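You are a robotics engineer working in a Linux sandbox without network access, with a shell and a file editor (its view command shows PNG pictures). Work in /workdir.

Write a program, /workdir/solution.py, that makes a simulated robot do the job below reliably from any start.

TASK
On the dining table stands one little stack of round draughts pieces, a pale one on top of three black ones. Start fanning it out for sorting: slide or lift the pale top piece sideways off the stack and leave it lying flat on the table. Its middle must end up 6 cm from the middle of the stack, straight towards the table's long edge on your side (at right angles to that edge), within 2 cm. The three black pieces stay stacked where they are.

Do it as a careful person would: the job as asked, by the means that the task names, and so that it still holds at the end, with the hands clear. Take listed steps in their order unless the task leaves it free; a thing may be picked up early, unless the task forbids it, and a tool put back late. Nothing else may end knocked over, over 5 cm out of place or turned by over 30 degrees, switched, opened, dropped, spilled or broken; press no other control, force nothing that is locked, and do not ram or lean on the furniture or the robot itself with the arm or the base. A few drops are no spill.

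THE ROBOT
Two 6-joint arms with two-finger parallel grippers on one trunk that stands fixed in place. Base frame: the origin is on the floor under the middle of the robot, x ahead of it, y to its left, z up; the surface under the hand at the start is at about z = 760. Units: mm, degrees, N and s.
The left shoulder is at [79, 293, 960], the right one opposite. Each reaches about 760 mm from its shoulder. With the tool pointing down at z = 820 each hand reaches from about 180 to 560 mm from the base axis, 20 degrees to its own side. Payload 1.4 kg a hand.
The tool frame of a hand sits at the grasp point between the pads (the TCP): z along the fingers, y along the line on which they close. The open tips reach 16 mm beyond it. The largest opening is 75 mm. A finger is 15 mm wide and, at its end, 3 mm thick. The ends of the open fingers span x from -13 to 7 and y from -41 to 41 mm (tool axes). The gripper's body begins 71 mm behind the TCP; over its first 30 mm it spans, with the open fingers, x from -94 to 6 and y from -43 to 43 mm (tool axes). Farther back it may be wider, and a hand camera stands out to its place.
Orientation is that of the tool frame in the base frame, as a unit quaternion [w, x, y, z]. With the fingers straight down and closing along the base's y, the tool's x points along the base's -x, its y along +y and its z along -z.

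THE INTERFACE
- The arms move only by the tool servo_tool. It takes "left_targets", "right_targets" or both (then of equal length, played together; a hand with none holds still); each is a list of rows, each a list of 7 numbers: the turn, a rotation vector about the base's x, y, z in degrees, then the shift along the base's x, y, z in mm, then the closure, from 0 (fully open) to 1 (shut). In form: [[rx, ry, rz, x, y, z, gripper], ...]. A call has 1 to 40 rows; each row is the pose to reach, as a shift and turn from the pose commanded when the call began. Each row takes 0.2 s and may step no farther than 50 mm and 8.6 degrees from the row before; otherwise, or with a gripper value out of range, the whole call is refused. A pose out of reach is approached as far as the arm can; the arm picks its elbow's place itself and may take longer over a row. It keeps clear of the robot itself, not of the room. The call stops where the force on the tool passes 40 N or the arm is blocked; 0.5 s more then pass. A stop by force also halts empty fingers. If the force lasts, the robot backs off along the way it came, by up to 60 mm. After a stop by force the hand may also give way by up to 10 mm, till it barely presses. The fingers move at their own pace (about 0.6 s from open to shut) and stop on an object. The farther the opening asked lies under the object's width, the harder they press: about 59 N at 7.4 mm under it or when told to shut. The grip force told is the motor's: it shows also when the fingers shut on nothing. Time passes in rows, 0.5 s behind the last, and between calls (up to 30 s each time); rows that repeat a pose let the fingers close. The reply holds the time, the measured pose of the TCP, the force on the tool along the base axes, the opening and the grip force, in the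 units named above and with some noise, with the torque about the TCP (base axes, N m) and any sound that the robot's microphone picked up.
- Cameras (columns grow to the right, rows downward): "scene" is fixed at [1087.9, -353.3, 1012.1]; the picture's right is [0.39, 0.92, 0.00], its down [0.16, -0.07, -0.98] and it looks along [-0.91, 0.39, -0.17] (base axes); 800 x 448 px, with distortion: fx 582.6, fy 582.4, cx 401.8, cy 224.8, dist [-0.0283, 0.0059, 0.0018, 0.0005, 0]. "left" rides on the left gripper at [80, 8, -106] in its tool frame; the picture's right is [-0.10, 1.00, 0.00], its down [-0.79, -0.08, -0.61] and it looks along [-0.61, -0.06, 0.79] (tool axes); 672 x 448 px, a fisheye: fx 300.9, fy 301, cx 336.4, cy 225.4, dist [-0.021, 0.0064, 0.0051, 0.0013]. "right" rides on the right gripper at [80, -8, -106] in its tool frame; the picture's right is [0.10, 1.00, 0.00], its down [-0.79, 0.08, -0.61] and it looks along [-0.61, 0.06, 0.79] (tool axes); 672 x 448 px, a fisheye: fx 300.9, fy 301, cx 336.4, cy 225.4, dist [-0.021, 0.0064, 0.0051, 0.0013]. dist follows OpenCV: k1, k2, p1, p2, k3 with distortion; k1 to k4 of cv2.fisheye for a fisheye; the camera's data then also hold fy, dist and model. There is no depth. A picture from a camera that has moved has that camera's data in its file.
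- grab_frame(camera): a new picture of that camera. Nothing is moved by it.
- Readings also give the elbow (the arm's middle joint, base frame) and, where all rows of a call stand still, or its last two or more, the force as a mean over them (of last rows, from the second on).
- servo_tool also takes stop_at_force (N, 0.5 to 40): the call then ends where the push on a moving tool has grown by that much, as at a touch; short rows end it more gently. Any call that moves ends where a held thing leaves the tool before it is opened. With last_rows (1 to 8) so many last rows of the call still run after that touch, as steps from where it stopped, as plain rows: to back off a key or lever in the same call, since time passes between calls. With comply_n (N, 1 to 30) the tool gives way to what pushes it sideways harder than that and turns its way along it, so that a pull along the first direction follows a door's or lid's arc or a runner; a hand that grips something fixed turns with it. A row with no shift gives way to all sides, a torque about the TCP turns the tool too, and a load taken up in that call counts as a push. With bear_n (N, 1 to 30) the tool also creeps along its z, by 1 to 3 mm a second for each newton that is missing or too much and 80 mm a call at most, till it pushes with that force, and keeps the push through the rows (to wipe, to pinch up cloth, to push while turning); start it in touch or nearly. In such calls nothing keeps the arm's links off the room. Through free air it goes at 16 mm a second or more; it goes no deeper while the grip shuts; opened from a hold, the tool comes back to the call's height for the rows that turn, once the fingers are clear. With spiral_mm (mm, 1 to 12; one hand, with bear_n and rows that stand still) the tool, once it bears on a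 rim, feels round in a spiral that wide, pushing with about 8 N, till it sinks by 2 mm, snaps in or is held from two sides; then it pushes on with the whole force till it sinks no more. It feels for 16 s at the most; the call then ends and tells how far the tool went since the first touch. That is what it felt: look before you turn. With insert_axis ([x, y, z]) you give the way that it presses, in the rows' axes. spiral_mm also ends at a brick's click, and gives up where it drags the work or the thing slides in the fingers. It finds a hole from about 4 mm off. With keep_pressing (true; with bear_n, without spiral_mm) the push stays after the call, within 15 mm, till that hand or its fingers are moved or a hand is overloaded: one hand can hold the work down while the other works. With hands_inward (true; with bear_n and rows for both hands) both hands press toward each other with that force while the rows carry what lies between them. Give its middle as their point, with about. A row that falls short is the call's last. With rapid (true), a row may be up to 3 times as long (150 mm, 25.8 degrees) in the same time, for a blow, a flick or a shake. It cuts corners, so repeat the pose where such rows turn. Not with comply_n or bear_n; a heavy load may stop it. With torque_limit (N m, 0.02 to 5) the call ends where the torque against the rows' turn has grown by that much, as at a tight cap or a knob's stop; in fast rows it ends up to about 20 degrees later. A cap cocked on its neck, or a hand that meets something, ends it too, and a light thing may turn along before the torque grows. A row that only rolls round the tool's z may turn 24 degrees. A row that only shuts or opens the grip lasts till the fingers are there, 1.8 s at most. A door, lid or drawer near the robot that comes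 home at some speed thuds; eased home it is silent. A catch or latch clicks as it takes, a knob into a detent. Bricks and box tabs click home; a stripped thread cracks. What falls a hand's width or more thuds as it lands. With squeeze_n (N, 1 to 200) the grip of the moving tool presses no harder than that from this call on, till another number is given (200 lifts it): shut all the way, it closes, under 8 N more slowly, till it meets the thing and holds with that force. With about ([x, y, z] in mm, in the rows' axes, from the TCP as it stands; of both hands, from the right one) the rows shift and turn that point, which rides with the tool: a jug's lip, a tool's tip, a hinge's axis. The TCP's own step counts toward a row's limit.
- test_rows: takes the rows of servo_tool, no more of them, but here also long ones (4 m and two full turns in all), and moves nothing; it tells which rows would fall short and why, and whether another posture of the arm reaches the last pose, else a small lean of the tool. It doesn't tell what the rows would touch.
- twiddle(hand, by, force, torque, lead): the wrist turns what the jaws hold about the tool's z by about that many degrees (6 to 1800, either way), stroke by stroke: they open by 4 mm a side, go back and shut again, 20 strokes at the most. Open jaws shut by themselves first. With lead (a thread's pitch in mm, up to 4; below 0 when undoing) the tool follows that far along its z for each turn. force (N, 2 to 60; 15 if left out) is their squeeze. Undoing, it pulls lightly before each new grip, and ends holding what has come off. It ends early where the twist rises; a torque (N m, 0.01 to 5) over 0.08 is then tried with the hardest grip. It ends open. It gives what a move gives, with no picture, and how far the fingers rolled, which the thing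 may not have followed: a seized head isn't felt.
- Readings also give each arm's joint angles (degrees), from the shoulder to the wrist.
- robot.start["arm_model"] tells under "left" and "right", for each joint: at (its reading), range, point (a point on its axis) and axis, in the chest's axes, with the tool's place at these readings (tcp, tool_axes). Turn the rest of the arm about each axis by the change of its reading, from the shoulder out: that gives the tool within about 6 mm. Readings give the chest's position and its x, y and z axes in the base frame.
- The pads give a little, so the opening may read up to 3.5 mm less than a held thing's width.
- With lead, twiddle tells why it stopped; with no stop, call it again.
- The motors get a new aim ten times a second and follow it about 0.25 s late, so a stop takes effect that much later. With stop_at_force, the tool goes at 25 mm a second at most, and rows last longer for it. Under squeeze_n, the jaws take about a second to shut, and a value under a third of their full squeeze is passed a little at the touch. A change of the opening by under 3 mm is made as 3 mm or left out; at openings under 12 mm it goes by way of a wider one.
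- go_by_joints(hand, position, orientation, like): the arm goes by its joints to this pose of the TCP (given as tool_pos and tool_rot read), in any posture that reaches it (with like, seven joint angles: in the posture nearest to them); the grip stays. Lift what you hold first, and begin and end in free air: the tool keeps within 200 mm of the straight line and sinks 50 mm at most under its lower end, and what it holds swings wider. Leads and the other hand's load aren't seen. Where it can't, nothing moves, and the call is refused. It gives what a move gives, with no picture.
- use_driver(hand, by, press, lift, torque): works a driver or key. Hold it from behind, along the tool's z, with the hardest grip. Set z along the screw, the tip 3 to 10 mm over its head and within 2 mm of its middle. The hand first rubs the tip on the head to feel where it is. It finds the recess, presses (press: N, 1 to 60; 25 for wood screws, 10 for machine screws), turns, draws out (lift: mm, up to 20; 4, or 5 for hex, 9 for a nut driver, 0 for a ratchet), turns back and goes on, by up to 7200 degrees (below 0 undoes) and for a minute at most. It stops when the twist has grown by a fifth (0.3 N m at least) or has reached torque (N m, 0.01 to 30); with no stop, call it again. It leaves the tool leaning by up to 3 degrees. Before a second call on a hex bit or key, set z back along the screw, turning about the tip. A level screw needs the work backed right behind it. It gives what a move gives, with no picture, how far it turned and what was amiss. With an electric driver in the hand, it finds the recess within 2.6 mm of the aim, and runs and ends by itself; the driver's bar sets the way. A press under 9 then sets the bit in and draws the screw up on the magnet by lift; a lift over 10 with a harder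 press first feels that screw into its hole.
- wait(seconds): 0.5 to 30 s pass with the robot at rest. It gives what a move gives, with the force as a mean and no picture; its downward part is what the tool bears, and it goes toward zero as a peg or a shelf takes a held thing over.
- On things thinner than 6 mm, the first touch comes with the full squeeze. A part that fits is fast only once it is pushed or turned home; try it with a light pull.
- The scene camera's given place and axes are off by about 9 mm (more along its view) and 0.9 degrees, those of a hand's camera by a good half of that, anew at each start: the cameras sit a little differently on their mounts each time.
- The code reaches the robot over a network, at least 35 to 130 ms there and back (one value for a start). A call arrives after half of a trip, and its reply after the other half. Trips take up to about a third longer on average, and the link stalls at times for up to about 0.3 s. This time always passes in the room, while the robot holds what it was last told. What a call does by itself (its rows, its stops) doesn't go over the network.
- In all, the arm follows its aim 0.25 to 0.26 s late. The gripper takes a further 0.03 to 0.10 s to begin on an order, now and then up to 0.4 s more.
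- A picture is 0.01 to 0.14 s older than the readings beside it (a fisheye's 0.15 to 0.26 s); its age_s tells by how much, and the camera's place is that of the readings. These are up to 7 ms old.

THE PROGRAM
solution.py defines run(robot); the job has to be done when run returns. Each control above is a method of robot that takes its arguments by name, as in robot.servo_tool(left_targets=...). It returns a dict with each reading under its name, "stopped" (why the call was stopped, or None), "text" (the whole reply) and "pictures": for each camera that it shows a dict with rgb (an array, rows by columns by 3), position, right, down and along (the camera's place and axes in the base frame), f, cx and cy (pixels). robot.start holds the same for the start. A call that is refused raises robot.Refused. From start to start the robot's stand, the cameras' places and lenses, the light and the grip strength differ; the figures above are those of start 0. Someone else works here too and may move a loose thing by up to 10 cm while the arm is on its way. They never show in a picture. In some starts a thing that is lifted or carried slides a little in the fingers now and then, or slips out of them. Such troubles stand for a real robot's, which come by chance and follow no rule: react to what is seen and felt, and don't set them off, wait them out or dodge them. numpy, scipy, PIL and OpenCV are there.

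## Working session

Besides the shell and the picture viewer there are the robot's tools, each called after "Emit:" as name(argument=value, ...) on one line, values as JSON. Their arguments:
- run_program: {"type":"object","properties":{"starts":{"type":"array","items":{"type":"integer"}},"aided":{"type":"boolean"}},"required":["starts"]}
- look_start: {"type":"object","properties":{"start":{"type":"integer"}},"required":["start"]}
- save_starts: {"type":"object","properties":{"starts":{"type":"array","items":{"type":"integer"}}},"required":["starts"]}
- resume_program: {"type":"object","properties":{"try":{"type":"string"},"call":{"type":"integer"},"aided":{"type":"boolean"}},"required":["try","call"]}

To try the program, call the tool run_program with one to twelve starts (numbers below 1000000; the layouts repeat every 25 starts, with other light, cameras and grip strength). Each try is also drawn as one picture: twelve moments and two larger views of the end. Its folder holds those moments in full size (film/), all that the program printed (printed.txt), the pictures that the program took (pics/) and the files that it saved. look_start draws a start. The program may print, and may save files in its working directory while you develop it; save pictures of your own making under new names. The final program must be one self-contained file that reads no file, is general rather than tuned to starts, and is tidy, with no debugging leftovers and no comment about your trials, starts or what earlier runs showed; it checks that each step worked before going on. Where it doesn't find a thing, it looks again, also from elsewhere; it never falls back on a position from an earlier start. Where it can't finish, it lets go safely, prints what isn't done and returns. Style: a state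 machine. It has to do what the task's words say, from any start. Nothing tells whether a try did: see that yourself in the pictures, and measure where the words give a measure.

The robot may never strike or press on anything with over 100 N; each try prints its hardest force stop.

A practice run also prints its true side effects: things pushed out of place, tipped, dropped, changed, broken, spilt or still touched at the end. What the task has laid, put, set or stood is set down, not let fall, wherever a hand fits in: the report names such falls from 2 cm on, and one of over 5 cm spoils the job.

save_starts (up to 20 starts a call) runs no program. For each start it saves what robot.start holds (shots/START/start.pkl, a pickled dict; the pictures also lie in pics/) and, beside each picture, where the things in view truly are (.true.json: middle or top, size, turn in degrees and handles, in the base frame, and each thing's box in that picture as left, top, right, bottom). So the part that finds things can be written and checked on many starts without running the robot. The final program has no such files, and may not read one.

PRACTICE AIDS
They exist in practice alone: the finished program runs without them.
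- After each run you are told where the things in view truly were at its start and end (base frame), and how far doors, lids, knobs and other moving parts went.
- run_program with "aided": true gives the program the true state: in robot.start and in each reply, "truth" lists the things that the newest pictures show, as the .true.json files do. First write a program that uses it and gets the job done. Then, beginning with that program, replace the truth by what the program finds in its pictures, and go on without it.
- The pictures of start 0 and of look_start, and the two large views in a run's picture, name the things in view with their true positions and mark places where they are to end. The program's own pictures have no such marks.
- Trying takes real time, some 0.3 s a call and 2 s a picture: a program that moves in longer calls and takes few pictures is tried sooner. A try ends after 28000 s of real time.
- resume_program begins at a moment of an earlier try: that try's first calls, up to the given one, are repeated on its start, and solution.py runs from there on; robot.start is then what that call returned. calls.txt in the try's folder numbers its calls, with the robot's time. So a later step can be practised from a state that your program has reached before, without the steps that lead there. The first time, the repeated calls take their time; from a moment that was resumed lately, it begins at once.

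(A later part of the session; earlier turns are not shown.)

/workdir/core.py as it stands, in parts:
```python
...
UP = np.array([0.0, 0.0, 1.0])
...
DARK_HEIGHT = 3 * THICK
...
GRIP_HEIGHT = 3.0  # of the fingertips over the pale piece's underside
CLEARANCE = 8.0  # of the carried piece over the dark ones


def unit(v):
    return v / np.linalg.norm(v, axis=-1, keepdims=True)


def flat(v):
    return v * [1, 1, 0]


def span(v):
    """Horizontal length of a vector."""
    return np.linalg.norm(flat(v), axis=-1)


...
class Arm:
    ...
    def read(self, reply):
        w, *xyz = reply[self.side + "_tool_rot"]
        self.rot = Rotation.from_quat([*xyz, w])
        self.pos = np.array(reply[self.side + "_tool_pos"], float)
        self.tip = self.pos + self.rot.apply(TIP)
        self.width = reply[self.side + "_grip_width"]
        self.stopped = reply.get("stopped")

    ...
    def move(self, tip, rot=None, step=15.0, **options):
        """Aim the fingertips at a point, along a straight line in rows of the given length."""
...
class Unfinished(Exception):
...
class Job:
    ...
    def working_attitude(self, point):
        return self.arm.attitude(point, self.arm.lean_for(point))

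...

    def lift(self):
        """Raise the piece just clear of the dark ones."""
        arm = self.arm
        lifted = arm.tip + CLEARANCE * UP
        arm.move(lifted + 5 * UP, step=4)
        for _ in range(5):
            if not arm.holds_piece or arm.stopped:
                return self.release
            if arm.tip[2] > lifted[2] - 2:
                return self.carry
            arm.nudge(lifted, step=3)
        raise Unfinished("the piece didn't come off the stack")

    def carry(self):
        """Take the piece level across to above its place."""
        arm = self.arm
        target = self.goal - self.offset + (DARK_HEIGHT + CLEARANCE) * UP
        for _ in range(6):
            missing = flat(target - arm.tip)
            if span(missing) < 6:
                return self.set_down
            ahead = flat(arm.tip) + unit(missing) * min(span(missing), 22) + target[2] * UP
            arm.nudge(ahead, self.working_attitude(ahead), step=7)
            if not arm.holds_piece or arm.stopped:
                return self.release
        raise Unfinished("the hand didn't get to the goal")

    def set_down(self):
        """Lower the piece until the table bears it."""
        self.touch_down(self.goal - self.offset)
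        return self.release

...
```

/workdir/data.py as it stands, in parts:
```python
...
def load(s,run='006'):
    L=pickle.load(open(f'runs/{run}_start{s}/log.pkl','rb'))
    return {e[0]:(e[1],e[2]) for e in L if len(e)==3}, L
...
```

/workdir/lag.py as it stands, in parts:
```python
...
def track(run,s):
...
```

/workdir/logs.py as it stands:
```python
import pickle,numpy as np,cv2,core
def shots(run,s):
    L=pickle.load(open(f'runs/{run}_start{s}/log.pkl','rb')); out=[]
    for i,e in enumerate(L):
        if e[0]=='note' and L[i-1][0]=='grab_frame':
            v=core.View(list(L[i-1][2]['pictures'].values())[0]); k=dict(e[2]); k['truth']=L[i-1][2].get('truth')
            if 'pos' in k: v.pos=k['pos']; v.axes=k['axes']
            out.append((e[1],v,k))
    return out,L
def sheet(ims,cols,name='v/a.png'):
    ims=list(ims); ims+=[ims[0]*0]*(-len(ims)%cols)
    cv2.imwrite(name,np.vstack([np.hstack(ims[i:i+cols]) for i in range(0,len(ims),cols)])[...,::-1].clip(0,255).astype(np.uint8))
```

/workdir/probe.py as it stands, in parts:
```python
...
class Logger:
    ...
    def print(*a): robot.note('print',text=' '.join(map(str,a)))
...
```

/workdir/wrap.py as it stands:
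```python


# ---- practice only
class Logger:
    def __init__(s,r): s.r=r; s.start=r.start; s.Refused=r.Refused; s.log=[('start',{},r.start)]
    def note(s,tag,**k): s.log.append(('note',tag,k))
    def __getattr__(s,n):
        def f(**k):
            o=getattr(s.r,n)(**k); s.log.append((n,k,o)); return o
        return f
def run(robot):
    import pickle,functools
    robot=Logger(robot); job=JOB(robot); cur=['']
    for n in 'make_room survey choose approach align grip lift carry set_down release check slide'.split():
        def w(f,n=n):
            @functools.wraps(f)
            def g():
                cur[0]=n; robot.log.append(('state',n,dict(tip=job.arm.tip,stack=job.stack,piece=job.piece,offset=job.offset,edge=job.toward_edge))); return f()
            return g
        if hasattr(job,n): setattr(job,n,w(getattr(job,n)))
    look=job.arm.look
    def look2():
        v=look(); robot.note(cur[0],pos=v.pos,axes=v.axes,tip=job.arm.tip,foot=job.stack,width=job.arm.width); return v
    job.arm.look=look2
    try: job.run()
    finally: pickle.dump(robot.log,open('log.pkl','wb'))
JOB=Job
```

Emit:
run_program(starts=[0,1,2,9])

```text
start 0: the program ran to its end; ended at 65 s after 47 calls; force stops 0; side effects: none; picture: runs/010_start0/film.png
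truly, at the start (base frame, mm): pale draughts piece middle [495.0, 14.0, 791.0], turned -135.0 degrees; dining table top [453.0, -42.0, 760.0], turned -135.0 degrees; dark draughts piece middle [495.0, 14.0, 782.0], turned -135.0 degrees; lighter trigger middle [303.0, 286.0, 789.0], slid to -0.0 (shut 0.0, open 4.0); long gas lighter middle [326.0, 270.0, 772.0], turned -35.0 degrees; dark draughts piece middle [495.0, 14.0, 773.0], turned -135.0 degrees; dark draughts piece middle [495.0, 14.0, 764.0], turned -135.0 degrees; three-two domino middle [136.0, 316.0, 764.0], turned -120.0 degrees; double-one domino middle [171.0, 378.0, 764.0], turned 134.0 degrees; five-one domino middle [116.0, 353.0, 764.0], turned -134.0 degrees; double-five domino middle [204.0, 440.0, 764.0], turned 121.0 degrees; double-blank domino middle [56.0, 286.0, 764.0], turned -11.0 degrees; two-blank domino middle [61.0, 322.0, 764.0], turned 169.0 degrees; three-one domino middle [159.0, 438.0, 764.0], turned 102.0 degrees; double-three domino middle [123.0, 411.0, 764.0], turned -85.0 degrees; six-blank domino middle [63.0, 364.0, 764.0], turned -178.0 degrees
truly, at the end (base frame, mm): pale draughts piece middle [451.0, -25.0, 764.0], turned -135.0 degrees; dining table top [453.0, -42.0, 760.0], turned -135.0 degrees; dark draughts piece middle [494.0, 14.0, 782.0], turned -135.0 degrees; dark draughts piece middle [495.0, 14.0, 773.0], turned -135.0 degrees; dark draughts piece middle [495.0, 14.0, 764.0], turned -135.0 degrees; lighter trigger middle [303.0, 286.0, 789.0], slid to -0.0 (shut 0.0, open 4.0); long gas lighter middle [326.0, 270.0, 772.0], turned -35.0 degrees; double-five domino middle [204.0, 440.0, 764.0], turned 121.0 degrees; double-one domino middle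 [171.0, 378.0, 764.0], turned 134.0 degrees; three-one domino middle [159.0, 438.0, 764.0], turned 102.0 degrees; pale draughts piece middle [345.0, 536.0, 776.0], turned 139.0 degrees; two-one domino middle [189.0, 504.0, 764.0], turned 116.0 degrees; three-two domino middle [136.0, 316.0, 764.0], turned -120.0 degrees; double-three domino middle [123.0, 411.0, 764.0], turned -85.0 degrees; five-one domino middle [116.0, 353.0, 764.0], turned -134.0 degrees; one-blank domino middle [150.0, 502.0, 764.0], turned 107.0 degrees
truly, parts that move: lighter trigger slides from 0 (shut) to 4 (open) mm: -0 at the start, -0 to -0 on the way, -0 at the end
Done: the pale piece lies flat, 60 mm from the stack and 6 mm from its goal.

start 1: the program ran to its end; ended at 52 s after 39 calls; force stops 0; side effects: none; picture: runs/010_start1/film.png
truly, at the start (base frame, mm): pale draughts piece middle [424.0, 85.0, 791.0], turned -135.0 degrees; dining table top [382.0, 28.0, 760.0], turned -135.0 degrees; dark draughts piece middle [424.0, 85.0, 782.0], turned -135.0 degrees; dark draughts piece middle [424.0, 85.0, 773.0], turned -135.0 degrees; dark draughts piece middle [424.0, 85.0, 764.0], turned -135.0 degrees; lighter trigger middle [233.0, 357.0, 789.0], slid to -0.0 (shut 0.0, open 4.0); long gas lighter middle [256.0, 341.0, 772.0], turned -35.0 degrees; bread roll middle [661.0, -272.0, 791.0]; three-two domino middle [65.0, 387.0, 764.0], turned -120.0 degrees; double-one domino middle [100.0, 449.0, 764.0], turned 134.0 degrees; bread tray middle [742.0, -276.0, 782.0], turned -45.0 degrees; lantern wick knob middle [712.0, 108.0, 782.0], turned to 0.0 degrees (shut 0.0, open 120.0); double-five domino middle [133.0, 510.0, 764.0],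 turned 121.0 degrees; bread roll middle [781.0, -237.0, 791.0]; storm lantern globe middle [770.0, 148.0, 881.0], slid to -0.0 (shut 0.0, open 40.0); three-one domino middle [88.0, 509.0, 764.0], turned 102.0 degrees
truly, at the end (base frame, mm): pale draughts piece middle [384.0, 42.0, 764.0], turned -135.0 degrees; dining table top [382.0, 28.0, 760.0], turned -135.0 degrees; dark draughts piece middle [424.0, 85.0, 782.0], turned -135.0 degrees; dark draughts piece middle [424.0, 85.0, 773.0], turned -135.0 degrees; dark draughts piece middle [424.0, 85.0, 764.0], turned -135.0 degrees; lighter trigger middle [233.0, 357.0, 789.0], slid to -0.0 (shut 0.0, open 4.0); long gas lighter middle [256.0, 341.0, 772.0], turned -35.0 degrees; double-one domino middle [100.0, 449.0, 764.0], turned 134.0 degrees; double-five domino middle [133.0, 510.0, 764.0], turned 121.0 degrees; pale draughts piece middle [275.0, 607.0, 776.0], turned 139.0 degrees; three-two domino middle [65.0, 387.0, 764.0], turned -120.0 degrees; three-one domino middle [88.0, 509.0, 764.0], turned 102.0 degrees; two-one domino middle [118.0, 574.0, 764.0], turned 116.0 degrees; pale draughts piece middle [271.0, 659.0, 776.0], turned -146.0 degrees; pale draughts piece middle [324.0, 663.0, 776.0], turned 162.0 degrees; one-blank domino middle [79.0, 573.0, 764.0], turned 107.0 degrees
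truly, parts that move: lighter trigger slides from 0 (shut) to 4 (open) mm: -0 at the start, -0 to -0 on the way, -0 at the end; lantern wick knob turns from 0 (shut) to 120 (open) degrees: 0 at the start, 0 to 0 on the way, 0 at the end; storm lantern globe slides from 0 (shut) to 40 (open) mm: -0 at the start, -0 to -0 on the way, -0 at the end
Done: the pale piece lies flat, 59 mm from the stack and 4 mm from its goal.

start 2: the program ran to its end; ended at 70 s after 50 calls; force stops 0; side effects: none; picture: runs/010_start2/film.png
truly, at the start (base frame, mm): pale draughts piece middle [460.0, 49.0, 791.0], turned -135.0 degrees; dining table top [417.0, -7.0, 760.0], turned -135.0 degrees; dark draughts piece middle [460.0, 49.0, 782.0], turned -135.0 degrees; lighter trigger middle [268.0, 321.0, 789.0], slid to -0.0 (shut 0.0, open 4.0); long gas lighter middle [291.0, 305.0, 772.0], turned -35.0 degrees; dark draughts piece middle [460.0, 49.0, 773.0], turned -135.0 degrees; dark draughts piece middle [460.0, 49.0, 764.0], turned -135.0 degrees; double-one domino middle [136.0, 413.0, 764.0], turned 134.0 degrees; bread roll middle [696.0, -308.0, 791.0]; double-five domino middle [168.0, 475.0, 764.0], turned 121.0 degrees; three-one domino middle [124.0, 474.0, 764.0], turned 102.0 degrees
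truly, at the end (base frame, mm): pale draughts piece middle [417.0, 8.0, 764.0], turned -135.0 degrees; dining table top [417.0, -7.0, 760.0], turned -135.0 degrees; dark draughts piece middle [459.0, 49.0, 782.0], turned -135.0 degrees; dark draughts piece middle [460.0, 49.0, 773.0], turned -135.0 degrees; dark draughts piece middle [460.0, 49.0, 764.0], turned -135.0 degrees; lighter trigger middle [268.0, 321.0, 789.0], slid to -0.0 (shut 0.0, open 4.0); long gas lighter middle [291.0, 305.0, 772.0], turned -35.0 degrees; double-five domino middle [168.0, 475.0, 764.0], turned 121.0 degrees; double-one domino middle [136.0, 413.0, 764.0], turned 134.0 degrees; pale draughts piece middle [310.0, 571.0, 776.0], turned 139.0 degrees; three-one domino middle [124.0, 474.0, 764.0], turned 102.0 degrees; two-one domino middle [154.0, 539.0, 764.0], turned 116.0 degrees; one-blank domino middle [115.0, 537.0, 764.0], turned 107.0 degrees; pale draughts piece middle [306.0, 624.0, 776.0], turned -146.0 degrees; pale draughts piece middle [359.0, 628.0, 776.0], turned 162.0 degrees; five-four domino middle [77.0, 512.0, 764.0], turned -80.0 degrees
truly, parts that move: lighter trigger slides from 0 (shut) to 4 (open) mm: -0 at the start, -0 to -0 on the way, -0 at the end; lantern wick knob turns from 0 (shut) to 120 (open) degrees: 0 at the start, 0 to 0 on the way, 0 at the end
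Done: the pale piece lies flat, 60 mm from the stack and 3 mm from its goal.

start 9: the program ran to its end; ended at 62 s after 45 calls; force stops 0; side effects: none; picture: runs/010_start9/film.png
truly, at the start (base frame, mm): pale draughts piece middle [495.0, 14.0, 791.0], turned -135.0 degrees; dining table top [453.0, -42.0, 760.0], turned -135.0 degrees; dark draughts piece middle [495.0, 14.0, 782.0], turned -135.0 degrees; lighter trigger middle [303.0, 286.0, 789.0], slid to -0.0 (shut 0.0, open 4.0); dark draughts piece middle [495.0, 14.0, 773.0], turned -135.0 degrees; dark draughts piece middle [495.0, 14.0, 764.0], turned -135.0 degrees; long gas lighter middle [326.0, 270.0, 772.0], turned -35.0 degrees; three-two domino middle [136.0, 316.0, 764.0], turned -120.0 degrees; double-one domino middle [171.0, 378.0, 764.0], turned 134.0 degrees; five-one domino middle [116.0, 353.0, 764.0], turned -134.0 degrees; double-five domino middle [204.0, 440.0, 764.0], turned 121.0 degrees; double-three domino middle [123.0, 411.0, 764.0], turned -85.0 degrees; three-one domino middle [159.0, 438.0, 764.0], turned 102.0 degrees
truly, at the end (base frame, mm): pale draughts piece middle [455.0, -26.0, 764.0], turned -135.0 degrees; dining table top [453.0, -42.0, 760.0], turned -135.0 degrees; dark draughts piece middle [495.0, 14.0, 782.0], turned -135.0 degrees; dark draughts piece middle [495.0, 14.0, 773.0], turned -135.0 degrees; dark draughts piece middle [495.0, 14.0, 764.0], turned -135.0 degrees; lighter trigger middle [303.0, 286.0, 789.0], slid to -0.0 (shut 0.0, open 4.0); long gas lighter middle [326.0, 270.0, 772.0], turned -35.0 degrees; double-five domino middle [204.0, 440.0, 764.0], turned 121.0 degrees; double-one domino middle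 [171.0, 378.0, 764.0], turned 134.0 degrees; three-one domino middle [159.0, 438.0, 764.0], turned 102.0 degrees; pale draughts piece middle [345.0, 536.0, 776.0], turned 139.0 degrees; two-one domino middle [189.0, 504.0, 764.0], turned 116.0 degrees; three-two domino middle [136.0, 316.0, 764.0], turned -120.0 degrees; double-three domino middle [123.0, 411.0, 764.0], turned -85.0 degrees; five-one domino middle [116.0, 353.0, 764.0], turned -134.0 degrees; one-blank domino middle [150.0, 502.0, 764.0], turned 107.0 degrees
truly, parts that move: lighter trigger slides from 0 (shut) to 4 (open) mm: -0 at the start, -0 to -0 on the way, -0 at the end
Done: the pale piece lies flat, 54 mm from the stack and 3 mm from its goal.
```

View /workdir/runs/010_start9/film.png

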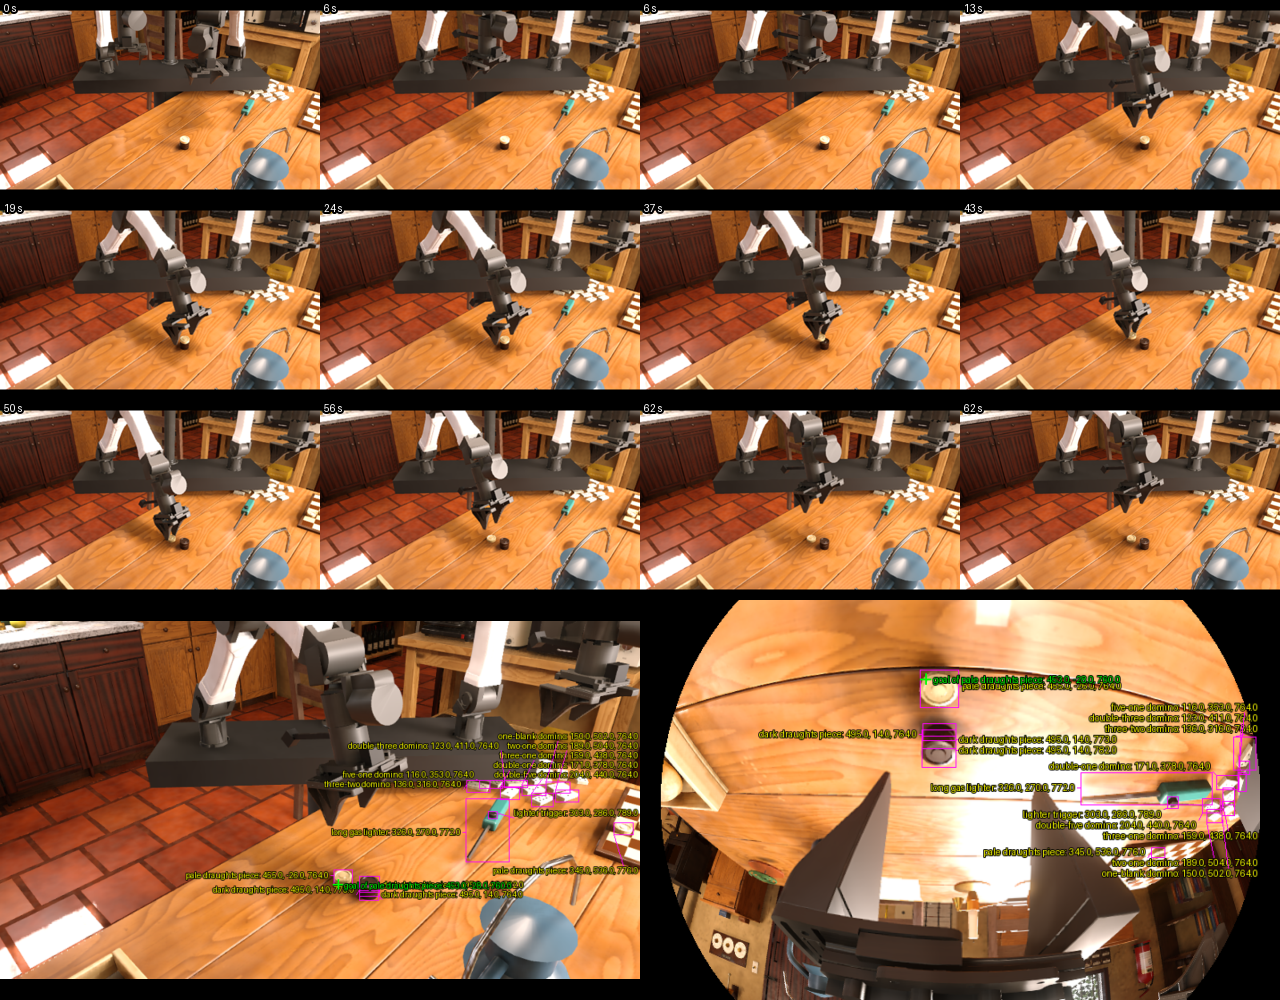

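```bash
cd /workdir && cat > tl.py <<'E'
import sys,pickle,numpy as np
from scipy.spatial.transform import Rotation
import core
np.set_printoptions(precision=1,suppress=True,linewidth=220)
def tl(run,s,full=False):
    L=pickle.load(open(f'runs/{run}_start{s}/log.pkl','rb')); stack=None; n=0; out=[]
    for e in L:
        if e[0]=='state':
            stack=e[2]['stack']; out.append('\n%s(%d):'%(e[1],n))
            if full and stack is not None: out.append('stack %s'%stack)
        elif e[0]=='note': out.append('P')
        elif e[0]=='start': pass
        else:
            n+=1
            if e[0]=='servo_tool' and 'right_targets' in e[1]:
                r=e[2]; w,*x=r['right_tool_rot']; tip=np.array(r['right_tool_pos'])+Rotation.from_quat([*x,w]).apply(core.TIP)
                out.append(('%s w%.0f'%(tip-(stack if stack is not None else 0),r['right_grip_width']) if full else 'm')+(' STOP '+str(r['stopped']) if r['stopped'] else ''))
    print(s,' '.join(out) if full else ' '.join(out).replace('\n',''))
if __name__=='__main__':
    for s in sys.argv[3:]: tl(sys.argv[1],s,sys.argv[2]=='f')
E
python tl.py 010 f 9 0; python tl.py 010 s 1 2
```

```text
9 
make_room(0): 
survey(1): [330.8 -71.3 946.7] w75 P 
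choose(4): 
approach(4): stack [482.  20. 760.] [-151.2  -91.2  186.7] w75 [-56.6 -41.4 146.5] w75 P [ -8.  -12.5  88.3] w75 P [ 6.8 -4.5 55.7] w75 P 
align(11): stack [493.   17.6 761.4] [-3.1 -3.7 28.7] w75 [-4.5 -4.4 27. ] w75 [-6.1 -4.8 30.2] w75 [-1.7 -1.8 35.6] w75 [-2.4 -2.3 33.4] w75 [-7.  -4.8 26. ] w75 [-5.1 -4.5 30.9] w75 [-4.6 -5.  31. ] w75 P [-4.7 -4.9 31.1] w51 P 
grip(22): stack [493.2  17.6 763. ] [-4.7 -4.7 29.4] w31 [-4.7 -4.7 29.5] w31 P 
lift(25): stack [494.7  18.  762.2] [-10.1  -7.9  32.1] w31 [-2.6 -2.3 46.4] w31 
carry(27): stack [494.7  18.  762.2] [-19.6 -16.8  30.5] w31 [-37.3 -33.8  38.7] w31 [-50.6 -44.5  37.5] w31 
set_down(30): stack [494.7  18.  762.2] [-48.4 -43.4  14.7] w31 [-49.3 -45.5   9.4] w31 [-50.  -45.6   5.7] w31 [-49.4 -45.2   2.6] w31 [-48.6 -44.6   1.8] w31 [-48.  -44.3   1.3] w31 
release(36): stack [494.7  18.  762.2] [-47.9 -43.4   3.3] w31 [-48.  -43.4   3.2] w50 [-50.9 -45.7  53.2] w50 [-51.5 -45.7  53.6] w75 
check(40): stack [494.7  18.  762.2] [-52.8 -46.8  57.8] w75 [-36.1 -52.1  78.5] w75 P [-67.1 -34.5 115. ] w75 P
0 
make_room(0): 
survey(1): [328.5 -68.2 947.9] w75 P 
choose(4): 
approach(4): stack [482.  16. 760.] [-153.3  -84.1  187.9] w75 [-57.7 -40.4 145.9] w75 P [ -0.7 -17.2  81.4] w75 P [10.9 -4.4 47.8] w75 P 
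align(11): stack [499.   16.8 756.8] [-2.4 -1.9 31.2] w75 [-2.4 -1.7 29.2] w75 [-5.4 -3.8 24.8] w75 [-6.1 -5.1 24.6] w75 [-4.1 -3.  31.7] w75 [-1.3 -0.8 32.3] w75 [-7.  -5.2 22.5] w75 [-5.2 -3.1 28.6] w75 [-4.2 -2.8 30.5] w75 [-4.3 -2.9 30.5] w75 P [-4.2 -3.  30.5] w51 P 
grip(24): stack [498.6  15.4 758.4] [-3.9 -1.7 28.9] w30 [-3.9 -1.7 28.9] w30 P 
lift(27): stack [498.4  15.9 758.3] [-6.6 -4.8 30.7] w30 [-2.4 -1.4 42.4] w30 
carry(29): stack [498.4  15.9 758.3] [-17.1 -15.2  29.9] w30 [-34.5 -30.5  36.8] w30 [-46.2 -44.2  36.4] w30 
set_down(32): stack [498.4  15.9 758.3] [-45.  -42.1  13.3] w30 [-44.8 -43.    9. ] w30 [-45.2 -43.4   6.2] w30 [-45.9 -44.1   2.2] w30 [-45.8 -44.2   2. ] w30 [-45.9 -44.1   1.9] w30 
release(38): stack [498.4  15.9 758.3] [-46.3 -43.    2.4] w30 [-44.7 -45.5   3. ] w50 [-46.6 -48.8  53.4] w50 [-45.8 -48.4  55. ] w75 
check(42): stack [498.4  15.9 758.3] [-45.6 -48.5  57.2] w75 [-34.2 -52.   78.9] w75 P [-64.5 -35.9 118.8] w75 P
1 make_room(0): survey(1): m P choose(4): approach(4): m m P m P m P align(11): m m m P m P grip(17): m m P lift(20): m m carry(22): m m m set_down(25): m m m m m m release(31): m m m m check(35): m P m P
2 make_room(0): survey(1): m P choose(4): approach(4): m m P m P m P align(11): m m m m m m m m m m m m m P m P grip(27): m m P lift(30): m m carry(32): m m m set_down(35): m m m m m m release(41): m m m m check(45): m m P m P
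```

```bash
cd /workdir && cat lag.py; python - <<'E'
import pickle
L=pickle.load(open('/workdir/runs/010_start9/log.pkl','rb'))
print(L[0][2]['arm_model']['right']); print([k for k in L[0][2]])
E
```

```text
from logs import *
from scipy.spatial.transform import Rotation as Rot
np.set_printoptions(precision=1,suppress=True,linewidth=200)
def pose(r,h='right'):
    q=r[h+'_tool_rot']; return np.array(r[h+'_tool_pos'],float), Rot.from_quat([*q[1:],q[0]])
def jac(m,q):
    R=Rot.identity(); t=np.zeros(3); P=[];A=[]
    for p,a,d in zip(np.array(m['point']),np.array(m['axis']),np.radians(np.array(q)-m['at'])):
        P.append(R.apply(p)+t); A.append(R.apply(a)); r=Rot.from_rotvec(a*d); t=t+R.apply(p-r.apply(p)); R=R*r
    tcp=R.apply(m['tcp'])+t
    return np.array([np.r_[a,np.radians(np.cross(a,tcp-p))] for p,a in zip(P,A)])[[0,1,3,4,5,6]].T
def track(run,s):
    S,L=shots(run,s); m=L[0][2]['arm_model']['right']; cp,cr=pose(L[0][2]); out=[]
    for e in L:
        if e[0]=='servo_tool' and 'right_targets' in e[1]:
            r=np.array(e[1]['right_targets'][-1]); cp=cp+r[3:6]; cr=Rot.from_rotvec(r[:3],degrees=True)*cr
            p,R=pose(e[2]); lag=np.r_[(R*cr.inv()).as_rotvec(degrees=True),p-cp]; J=jac(m,e[2]['right_joint angles'])
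            F=np.array(e[2].get('right_mean force',e[2]['right_wrist_force'])); T=np.array(e[2]['right_wrist_torque'])
            out.append((r,lag,np.linalg.solve(J,lag),F,J.T@np.r_[T,F/1000*57.3],p,e[2]))
    return out
if __name__=='__main__':
  for s in range(2,14):
    o=track('008',s); k=[i for i,x in enumerate(o) if x[0][6]==1]; c=k[0]; sel=o[3:k[-1]-3]
    Q=np.array([x[2] for x in sel]); Z=np.array([x[1][5] for x in sel]); T=np.array([x[4] for x in sel])
    fit=[np.polyfit(T[:,j],Q[:,j],1) for j in range(4)]
    print(s,'z lag %.1f..%.1f'%(Z.min(),Z.max()),'before/after close %.1f %.1f'%(o[c-1][1][5],o[c][1][5]),'lo',Q.min(0)[:5],'hi',Q.max(0)[:5],'zero',np.array([f[1] for f in fit]),'slope',np.array([f[0] for f in fit]))
{'at': [25.78, 6.77, 0.0, 95.23, 77.61, 89.61, 25.92], 'range': [[-148.0, 173.0], [-88.0, 118.0], [0.0, 0.0], [2.0, 175.0], [-88.0, 88.0], [2.0, 178.0], [-118.0, 118.0]], 'point': [[60.0, -300.0, -40.9], [78.0, -291.3, 0.0], [78.0, -291.3, 0.0], [106.0, -277.7, 262.2], [333.1, -168.1, 269.9], [369.1, -150.7, 196.2], [333.6, -167.6, 160.6]], 'axis': [[0.0, 0.0, 1.0], [-0.4349, 0.9005, 0.0], [0.0, 0.0, 0.0], [-0.4349, 0.9005, 0.0], [-0.4349, 0.9005, 0.0], [-0.9005, -0.4349, -0.0067], [0.0031, 0.009, -1.0]], 'slides': [False, False, False, False, False, False, False], 'tcp': [290.0, -166.3, 29.5], 'tool_axes': [[-1.0, 0.0025, -0.0031], [0.0025, 1.0, 0.009], [0.0031, 0.009, -1.0]]}
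['stopped', 'text', 'time', 'left_tool_pos', 'left_tool_rot', 'left_wrist_force', 'left_wrist_torque', 'left_grip_width', 'left_finger_force', 'left_joint angles', 'left_elbow', 'right_tool_pos', 'right_tool_rot', 'right_wrist_force', 'right_wrist_torque', 'right_grip_width', 'right_finger_force', 'right_joint angles', 'right_elbow', 'chest position', 'chest axes', 'pictures', 'arm_model']
```

```bash
cd /workdir && cat > lag2.py <<'E'
from lag import *
np.set_printoptions(precision=2,suppress=True,linewidth=220)
import sys
for run,s in [('010',9),('010',0)]:
    o=track(run,s); prev=None
    for x in o:
        q=np.array(x[6]['right_joint angles'])[[0,1,3,4,5,6]]
        print(np.round(x[0][3:],1),'lag',np.round(x[1],1),'dq',None if prev is None else np.round(q-prev,1),'lagq',x[2]); prev=q
    print()
E
python lag2.py; python lag.py
```

```text
[ 44.7 100.1 -28.4   0. ] lag [ 0.4 -0.1 -0.8  0.8 -1.5  1.7] dq None lagq [-0.43 -0.42  0.19 -0.11 -0.24  0.38]
[0. 0. 0. 0.] lag [ 0.4 -0.1 -0.8  0.8 -1.4  1.7] dq [0.  0.1 0.  0.  0.  0. ] lagq [-0.41 -0.4   0.17 -0.1  -0.24  0.39]
[ 90.6  43.  -34.    0. ] lag [-0.5  0.6  0.2 -0.7  1.  -3.4] dq [ -2.7  -0.5  10.2 -33.7   0.3  -0.4] lagq [ 0.16  0.82 -0.63  0.56  0.02 -0.02]
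[ 50.8  28.1 -65.1   0. ] lag [ 0.1 -0.3  0.4 -3.1  1.7  3.4] dq [ -0.7  14.9 -10.6  -5.3   0.    0. ] lagq [ 0.4  -0.83  0.73 -0.18  0.11 -0.07]
[ 11.7   6.1 -37.2   0. ] lag [ 0.1 -0.6  0.3 -0.5  2.5  7.9] dq [ -1.    2.7   4.  -10.1  -2.2   0.3] lagq [ 0.34 -0.82 -0.24  0.51  0.28 -0.1 ]
[  0.2  -1.1 -24.3   0. ] lag [ 0.2 -0.8 -0.1  0.7  1.9  6.6] dq [-0.5  2.5  1.6 -3.6 -0.7  0. ] lagq [ 0.24 -0.88  0.27 -0.2   0.38  0.14]
[-1.2  0.5  1.3  0. ] lag [ 0.1 -0.5 -0.   0.6  0.7  3.6] dq [ 0.   0.   0.3 -0.1  0.   0. ] lagq [ 0.09 -0.52  0.24 -0.21  0.21  0.03]
[0.2 1.2 8.6 0. ] lag [-0.3 -0.   0.  -1.  -0.8 -1.8] dq [ 0.1 -0.1 -0.8  1.5  0.   0. ] lagq [ 0.07 -0.02  0.43 -0.27  0.22 -0.08]
[ 1.7  1.6 -0.2  0. ] lag [ 0.2 -0.7  0.1  1.4  0.5  3.7] dq [ 0.   0.  -1.2  0.3  0.   0. ] lagq [ 0.04 -0.58  0.37 -0.49  0.22 -0.13]
[-2.6 -1.4 -5.6  0. ] lag [ 0.2 -0.7  0.1  3.2  1.4  7.1] dq [ 0.   0.1  0.5 -0.5  0.   0. ] lagq [-0.   -0.4  -0.78  0.49  0.2  -0.17]
[-1.9 -0.9 -3.4  0. ] lag [-0.1 -0.2  0.   0.7 -0.1  3.1] dq [ 0.1  0.   1.6 -0.9  0.   0. ] lagq [ 0.   -0.26 -0.26  0.41  0.15 -0.13]
[2.7 1.6 9.1 0. ] lag [-0.1 -0.2  0.  -0.1 -1.4 -1.1] dq [-0.1 -0.1 -1.1  1.1  0.   0. ] lagq [-0.07 -0.19  0.65 -0.56  0.12 -0.19]
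[-0.1 -1.4 -0.1  0. ] lag [ 0.   0.  -0.1  0.5 -0.5 -0.9] dq [-0.1  0.   0.   0.   0.   0. ] lagq [-0.08  0.1   0.04 -0.14 -0.01  0.03]
[0.  0.  0.  0.3] lag [-0.1 -0.  -0.   0.4 -0.4 -0.8] dq [0.1 0.  0.  0.  0.1 0. ] lagq [-0.03  0.12 -0.04 -0.04  0.09 -0.05]
[0. 0. 0. 1.] lag [-0.1 -0.  -0.   0.5 -0.3 -0.8] dq [0. 0. 0. 0. 0. 0.] lagq [-0.02  0.15 -0.1  -0.02  0.09 -0.05]
[0. 0. 0. 1.] lag [-0.1 -0.  -0.   0.5 -0.3 -0.7] dq [0. 0. 0. 0. 0. 0.] lagq [-0.02  0.14 -0.11 -0.    0.09 -0.05]
[ 0.5 -0.3 12.3  1. ] lag [ -0.8   1.   -0.1  -3.5  -2.5 -11.3] dq [ 0.  -0.1 -0.6  1.9  0.   0. ] lagq [ 0.03  1.03  0.48 -0.26  0.12  0.05]
[3.8 2.7 6.3 1. ] lag [-0.1  0.1 -0.  -0.1  0.2 -3.3] dq [ 0.   0.  -3.   1.9  0.   0. ] lagq [ 0.05  0.39  0.04 -0.29  0.1   0.03]
[-16.1 -15.2 -13.4   1. ] lag [-1.   0.3  0.1 -0.7  0.7 -5.9] dq [-0.7 -3.3  9.5 -5.8 -1.1  0.1] lagq [ 0.34  1.12 -0.87  0.57  0.67 -0.07]
[-16.  -15.1   7.9   1. ] lag [-0.8  0.9 -0.  -2.2 -1.2 -5.6] dq [-0.6 -5.5  7.8 -1.9 -0.4 -0.1] lagq [ 0.11  0.88 -0.5   0.82  0.24  0.04]
[-13.1 -12.   -0.3   1. ] lag [-0.6  0.8 -0.  -2.5  0.1 -6.5] dq [-0.2 -3.4  6.2 -2.9 -0.1  0.2] lagq [ 0.21  0.96 -0.31  0.38  0.16  0.21]
[ -2.5  -1.4 -36.6   1. ] lag [ 0.1 -0.4 -0.   1.9  2.4  7.2] dq [ 0.   2.1  2.9 -6.4  0.   0. ] lagq [ 0.17 -0.59 -0.77  0.95  0.19  0.11]
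[-1.  -1.2 -4.   1. ] lag [ 0.2 -0.4 -0.2  2.   1.5  5.9] dq [-0.2  0.3  0.9 -1.2  0.   0. ] lagq [ 0.06 -0.55 -0.5   0.62  0.19  0.23]
[-0.5 -0.2 -4.   1. ] lag [ 0.1 -0.3 -0.1  1.8  1.5  6.3] dq [ 0.1  0.4  0.2 -0.6  0.   0. ] lagq [ 0.07 -0.56 -0.64  0.88  0.14  0.13]
[-0.2 -0.1 -4.   1. ] lag [ 0.2 -0.5 -0.1  2.5  2.   7.1] dq [ 0.   0.4  0.3 -0.8  0.   0. ] lagq [ 0.1  -0.65 -0.63  0.75  0.22  0.15]
[-0.5 -0.3 -4.   1. ] lag [ 0.3 -0.7 -0.1  3.7  2.9 10.3] dq [ 0.   0.1  0.1 -0.4  0.   0. ] lagq [ 0.13 -0.92 -0.95  1.09  0.29  0.14]
[-0.9 -0.6 -4.   1. ] lag [ 0.4 -0.8 -0.2  5.1  3.8 13.8] dq [ 0.   0.1  0.1 -0.5  0.   0. ] lagq [ 0.09 -1.17 -1.41  1.66  0.23  0.24]
[ 5.1  3.8 14.8  1. ] lag [ 0.  -0.1  0.1  0.1  0.9  1. ] dq [ 0.1 -0.2 -0.3  0.4  0.   0. ] lagq [ 0.11 -0.08 -0.1   0.08  0.06 -0.02]
[0.  0.  0.  0.3] lag [-0.  -0.   0.1  0.   0.9  0.9] dq [0.  0.  0.  0.  0.1 0. ] lagq [ 0.1  -0.02 -0.22  0.24  0.02 -0.02]
[-0.   0.9 60.7  0.3] lag [-0.7  0.9  0.1 -2.6 -2.1 -9.7] dq [-0.1 -5.5 -3.9 10.7 -0.1  0. ] lagq [-0.03  1.05  0.35 -0.29  0.   -0.11]
[0. 0. 0. 0.] lag [-0.7  1.   0.1 -3.2 -2.1 -9.3] dq [ 0.1  0.  -0.2  0.4  0.   0. ] lagq [ 0.01  1.    0.3  -0.05 -0.01 -0.05]
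[-3.5 -2.3  0.   0. ] lag [-0.5  0.7  0.1 -1.  -0.9 -5.1] dq [-0.1 -1.1  0.8 -0.2  0.   0. ] lagq [-0.03  0.82 -0.34  0.39 -0.04 -0.1 ]
[17.9 -6.6 12.2  0. ] lag [ 0.4 -0.7 -0.1 -1.2  1.1  3.5] dq [ -1.6   4.1 -13.   13.3   0.   -0.2] lagq [ 0.23 -1.05  1.11 -0.9   0.22  0.27]
[-31.3  20.8  40.    0. ] lag [ 0.2 -0.  -0.5  0.5 -1.3  0. ] dq [ 3.9  0.2 -9.8 15.1  0.  -0.3] lagq [-0.21 -0.28  0.49 -0.4  -0.05  0.33]

[-26.3 161.8  40.8   0. ] lag [ 0.5  0.3 -0.3 -1.4  1.6  2.9] dq None lagq [ 0.03 -0.05 -0.59  0.55 -0.58  0.33]
[0. 0. 0. 0.] lag [ 0.5  0.2 -0.3 -1.3  1.7  2.9] dq [0. 0. 0. 0. 0. 0.] lagq [ 0.05 -0.13 -0.49  0.42 -0.54  0.34]
[ 90.3  39.4 -34.    0. ] lag [-0.4  0.5  0.3 -1.5  1.7 -4. ] dq [ -3.4  -1.4  12.3 -35.    0.5  -0.4] lagq [ 0.28  0.68 -0.25  0.23  0.02  0.02]
[ 58.1  24.9 -72.1   0. ] lag [-0.2  0.1  0.2 -2.8 -0.1  3.4] dq [ -1.7  16.5 -12.   -5.    0.1   0. ] lagq [ 0.21 -0.56  0.13  0.64  0.11 -0.01]
[ 11.2  14.8 -34.3   0. ] lag [ 0.3  0.4 -0.1 -2.8 -1.3  4.1] dq [ 1.5  6.7 -4.4 -2.1  3.2 -0.1] lagq [-0.07 -0.9   0.65  0.42 -0.4   0.2 ]
[  1.7   2.2 -20.9   0. ] lag [ 0.6  0.2 -0.1 -0.9 -0.1  5.3] dq [ 0.2  2.6  0.  -2.7  0.5 -0.2] lagq [-0.13 -0.81  0.29  0.34 -0.53  0.17]
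[-2.  -1.3 -1.2  0. ] lag [ 0.7  0.  -0.   1.   1.3  4.6] dq [ 0.  -0.1  0.5 -0.7  0.   0. ] lagq [-0.15 -0.39 -0.26  0.22 -0.57  0.16]
[-1.9 -1.4  0.8  0. ] lag [ 0.4  0.4 -0.1  0.   0.7 -0.6] dq [ 0.   0.   1.1 -0.5  0.   0. ] lagq [-0.11  0.24 -0.37  0.21 -0.48  0.22]
[1.1 0.7 6.6 0. ] lag [ 0.1  0.7 -0.  -1.6 -1.2 -7.4] dq [0.  0.  0.  0.4 0.  0. ] lagq [-0.16  0.52  0.63 -0.71 -0.52  0.08]
[1.8 1.9 5.4 0. ] lag [ 0.3  0.6 -0.  -1.4 -1.1 -5.6] dq [ 0.   0.  -1.8  1.6  0.   0. ] lagq [-0.2   0.26  0.75 -0.7  -0.61  0.06]
[-0.2 -0.1 -9.4  0. ] lag [ 0.8 -0.1  0.1  1.4  1.1  4.3] dq [ 0.   0.   0.1 -1.   0.   0. ] lagq [-0.18 -0.44 -0.08 -0.04 -0.58 -0.03]
[-3.1 -2.3 -2.3  0. ] lag [ 0.2  0.7  0.  -1.  -0.8 -3.1] dq [ 0.  -0.1  2.3 -1.2  0.   0. ] lagq [-0.21  0.32  0.01  0.08 -0.65  0.06]
[2.7 2.  7.5 0. ] lag [ 0.3  0.6 -0.  -1.9 -0.8 -4.5] dq [ 0.1  0.1 -1.6  1.3  0.   0. ] lagq [-0.14  0.13  0.72 -0.54 -0.59  0.11]
[0.9 0.  1.4 0. ] lag [ 0.3  0.5  0.  -1.7 -0.5 -3.9] dq [-0.1  0.  -0.4  0.4  0.   0. ] lagq [-0.11  0.03  0.81 -0.66 -0.54  0.09]
[-1.7 -0.5 -2.9  0. ] lag [ 0.   0.  -0.  -0.1 -0.1 -1. ] dq [ 0.   0.   0.   0.  -0.1  0. ] lagq [-0.    0.04  0.16 -0.2  -0.   -0.  ]
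[0.  0.  0.  0.3] lag [-0.   0.  -0.   0.  -0.2 -1. ] dq [0. 0. 0. 0. 0. 0.] lagq [-0.02  0.07  0.1  -0.15 -0.    0.02]
[0. 0. 0. 1.] lag [ 0.1  0.1 -0.  -0.1 -0.3 -1. ] dq [0. 0. 0. 0. 0. 0.] lagq [-0.06 -0.01  0.24 -0.25 -0.13  0.  ]
[0. 0. 0. 1.] lag [ 0.1  0.1 -0.  -0.1 -0.3 -1. ] dq [0. 0. 0. 0. 0. 0.] lagq [-0.06 -0.01  0.24 -0.25 -0.13  0.  ]
[-0.1 -0.3 12.   1. ] lag [ -0.6   0.9   0.   -2.7  -2.5 -11.3] dq [ 0.   0.  -0.6  1.7  0.   0. ] lagq [-0.08  1.    0.53 -0.46 -0.15 -0.06]
[3.  2.7 6.3 1. ] lag [-0.3  0.5 -0.1 -1.5 -1.8 -5.9] dq [ 0.   0.1 -2.8  2.2  0.   0. ] lagq [-0.09  0.41  0.46 -0.26 -0.09  0.03]
[-15.6 -15.2 -13.3   1. ] lag [ 0.1  0.5  0.1 -0.7 -0.2 -5.1] dq [ 0.  -3.7  9.7 -5.6  0.6  0. ] lagq [-0.13  0.59  0.01 -0.24 -0.48 -0.06]
[-15.4 -15.8   7.1   1. ] lag [-0.1  0.9  0.3 -2.6  0.2 -5.3] dq [-0.2 -5.6  8.6 -2.6  0.   0. ] lagq [ 0.03  0.65 -0.07  0.17 -0.54 -0.08]
[-11.5 -14.2   0.2   1. ] lag [-0.3  1.1  0.3 -2.9  0.9 -5.9] dq [-0.5 -3.4  6.  -2.3  0.  -0.1] lagq [ 0.13  0.99 -0.54  0.61 -0.45 -0.04]
[ -2.9   0.2 -36.3   1. ] lag [ 0.7 -0.4  0.3  0.8  2.5  7.2] dq [ 0.1  1.5  3.7 -7.   0.1  0.2] lagq [ 0.06 -0.94  0.    0.17 -0.36 -0.08]
[-0.5 -1.3 -4.   1. ] lag [ 0.7 -0.4  0.3  1.5  2.9  6.9] dq [ 0.   0.4  0.4 -0.8  0.   0. ] lagq [ 0.05 -0.75 -0.27  0.28 -0.36 -0.06]
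[-0.6 -0.9 -4.   1. ] lag [ 0.7 -0.4  0.3  1.7  3.4  8.1] dq [-0.1  0.1  0.5 -0.7  0.   0. ] lagq [ 0.09 -0.83 -0.43  0.51 -0.35 -0.06]
[-0.4 -0.7 -4.   1. ] lag [ 0.7 -0.4  0.1  1.3  3.4  8.1] dq [ 0.   0.4  0.4 -0.8  0.   0. ] lagq [ 0.11 -0.89 -0.34  0.49 -0.32  0.11]
[-0.  -0.3 -4.   1. ] lag [ 0.7 -0.4  0.1  1.5  3.6 11.9] dq [0. 0. 0. 0. 0. 0.] lagq [ 0.13 -1.29 -0.6   1.16 -0.31  0.12]
[-0.1 -0.3 -4.   1. ] lag [ 0.7 -0.4  0.1  1.4  4.  15.8] dq [ 0.   0.   0.1 -0.1  0.   0. ] lagq [ 0.17 -1.72 -0.86  1.85 -0.29  0.16]
[ 1.4  4.  16.8  1. ] lag [ 0.1  0.   0.2 -0.4  1.1 -0.5] dq [ 0.1 -0.1  0.   0.1 -0.1  0. ] lagq [ 0.11  0.08 -0.01 -0.12 -0.09 -0.02]
[0.  0.  0.  0.3] lag [-0.3 -0.2  0.1  1.1 -1.3  0.1] dq [-0.1  0.   0.   0.   0.5 -0.3] lagq [-0.08  0.01 -0.01 -0.03  0.29 -0.29]
[ 1.2 -1.4 60.1  0.3] lag [-0.9  0.6 -0.1 -1.7 -3.  -9.6] dq [-0.3 -5.1 -4.1 10.2 -0.2 -0.1] lagq [-0.03  0.98  0.48 -0.49  0.38 -0.14]
[0. 0. 0. 0.] lag [-0.9  0.6 -0.1 -0.9 -2.6 -8. ] dq [ 0.   0.  -0.5  0.5  0.   0.1] lagq [-0.05  1.01  0.03 -0.07  0.37 -0.16]
[-1.  -2.9  0.   0. ] lag [-0.6  0.5 -0.1  0.4  0.1 -5.8] dq [-0.1 -0.4  0.1  0.  -0.1 -0.1] lagq [ 0.06  1.21 -0.81  0.41  0.26  0.08]
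[13.1 -5.2 12.   0. ] lag [ 0.3 -0.5  0.7 -0.4  2.6  3.9] dq [ -1.1   4.1 -13.   13.3   0.1   0.5] lagq [ 0.26 -0.55  0.11 -0.17 -0.14 -0.37]
[-31.1  21.2  39.9   0. ] lag [ 0.3 -0.3 -0.1  1.7 -1.6  3.9] dq [  3.7   1.  -11.5  16.    0.    0.6] lagq [-0.3  -0.4  -0.16  0.18 -0.11 -0.17]

2 z lag -10.7..6.8 before/after close -4.1 -2.2 lo [ 0.  -0.9 -0.6 -0.3 -0.1] hi [0.2 1.2 0.6 0.8 0.3] zero [ 0.1  0.2 -0.   0.2] slope [-0.1  0.5  0.1  0.1]
3 z lag -12.5..5.6 before/after close -10.7 -9.3 lo [-0.1 -0.5 -0.8 -0.4 -0.3] hi [0.3 1.2 0.7 0.8 0.6] zero [ 0.   0.7  0.1 -0. ] slope [ 0.7  0.3  0.3 -0.3]
4 z lag -7.9..6.5 before/after close 5.3 5.1 lo [-0.1 -0.9 -0.3 -0.6 -0.4] hi [0.3 0.8 0.8 0.8 0.5] zero [ 0.1 -0.1  0.2 -0.1] slope [0.2 0.2 0.1 0.1]
5 z lag -9.0..8.2 before/after close 3.5 3.5 lo [-0.2 -0.9 -1.1 -1.4 -0.5] hi [0.4 1.  0.8 0.9 0.6] zero [ 0.   0.  -0.1 -0. ] slope [ 0.5  0.2  0.2 -0. ]
6 z lag -7.2..9.1 before/after close 5.3 3.5 lo [-0.2 -0.6 -1.2 -0.5 -0.2] hi [0.4 1.  0.6 1.3 0.5] zero [ 0.1 -0.2 -0.4  0.5] slope [ 0.5  0.2  0.3 -0.2]
7 z lag -12.6..6.0 before/after close -7.7 -7.7 lo [-0.2 -0.4 -1.4 -0.2 -0.1] hi [0.3 1.5 0.3 1.1 0.3] zero [ 0.   0.9 -0.4  0.4] slope [ 0.6  0.2  0.1 -0. ]
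8 z lag -6.0..7.2 before/after close 4.6 4.1 lo [-0.  -1.3 -0.3 -1.2 -0.8] hi [0.3 0.9 1.6 0.4 0.3] zero [ 0.  -0.3  0.1  0.1] slope [ 0.3 -0.2  0.4 -0.3]
9 z lag -6.7..8.1 before/after close 8.1 3.6 lo [ 0.1 -0.9 -0.7 -0.4 -0.1] hi [0.3 0.8 0.4 0.9 0.3] zero [ 0.1 -0.2 -0.1  0.2] slope [ 0.2  0.6  0.2 -0.2]
10 z lag -12.0..5.9 before/after close -6.7 -6.5 lo [-0.2 -0.8 -0.7 -0.5 -0.2] hi [0.2 1.2 0.7 0.6 0.3] zero [ 0.   0.4 -0.1  0.1] slope [ 0.4  0.3  0.3 -0. ]
11 z lag -12.5..8.6 before/after close -10.1 -8.4 lo [-0.  -0.8 -0.5 -0.4 -0.2] hi [0.3 1.1 0.7 0.6 0.5] zero [0.1 0.2 0.  0.1] slope [ 0.3  0.5  0.2 -0. ]
12 z lag -6.6..7.3 before/after close 7.3 4.7 lo [-0.3 -0.7 -0.5 -0.8 -0.5] hi [0.5 0.9 0.9 0.9 0.6] zero [ 0.1 -0.2  0.  -0. ] slope [ 1.5  0.2  0.2 -0.1]
13 z lag -11.3..7.7 before/after close -7.6 -4.2 lo [-0.1 -0.9 -0.2 -0.5 -0.5] hi [0.4 1.2 0.7 0.5 0.5] zero [ 0.  -0.   0.2 -0.1] slope [0.4 0.6 0.1 0.1]
```

```bash
cd /workdir && python - <<'E'
s=open('core.py').read()
a=s.index("    def lift(self):"); b=s.index("    def set_down(self):")
s=s[:a]+'''    def lift(self):
        """Raise the piece just clear of the dark ones."""
        arm = self.arm
        height = self.stack[2] + DARK_HEIGHT + CLEARANCE - self.offset[2]
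        arm.move(flat(arm.aim) + (height + SAG) * UP, step=4)
        for _ in range(6):
            if not arm.holds_piece or arm.stopped:
                return self.release
            if arm.tip[2] > height - 6:
                return self.carry
            arm.move(arm.aim + 3 * UP, step=3)
        raise Unfinished("the piece didn't come up")

    def carry(self):
        """Take the piece level across to above its place."""
        arm = self.arm
        target = self.goal - self.offset + (DARK_HEIGHT + CLEARANCE) * UP
        for _ in range(14):
            missing = flat(target - arm.tip)
            if span(missing) < 6:
                return self.set_down
            step = unit(missing) * min(span(missing), 22) + max(target[2] - 4 - arm.tip[2], 0) * UP
            arm.move(arm.aim + step, self.working_attitude(arm.tip + step), step=7)
            if not arm.holds_piece or arm.stopped:
                return self.release
        raise Unfinished("the hand didn't get to the goal")

'''+s[b:]
s=s.replace("CLEARANCE = 8.0  # of the carried piece over the dark ones\n","CLEARANCE = 10.0  # of the carried piece over the dark ones\nSAG = 6.0  # of a rising or retreating hand under its aim\n")
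open('core.py','w').write(s)
E
cat core.py wrap.py > solution.py; python -c "import solution"
```

```text
(no output)
```

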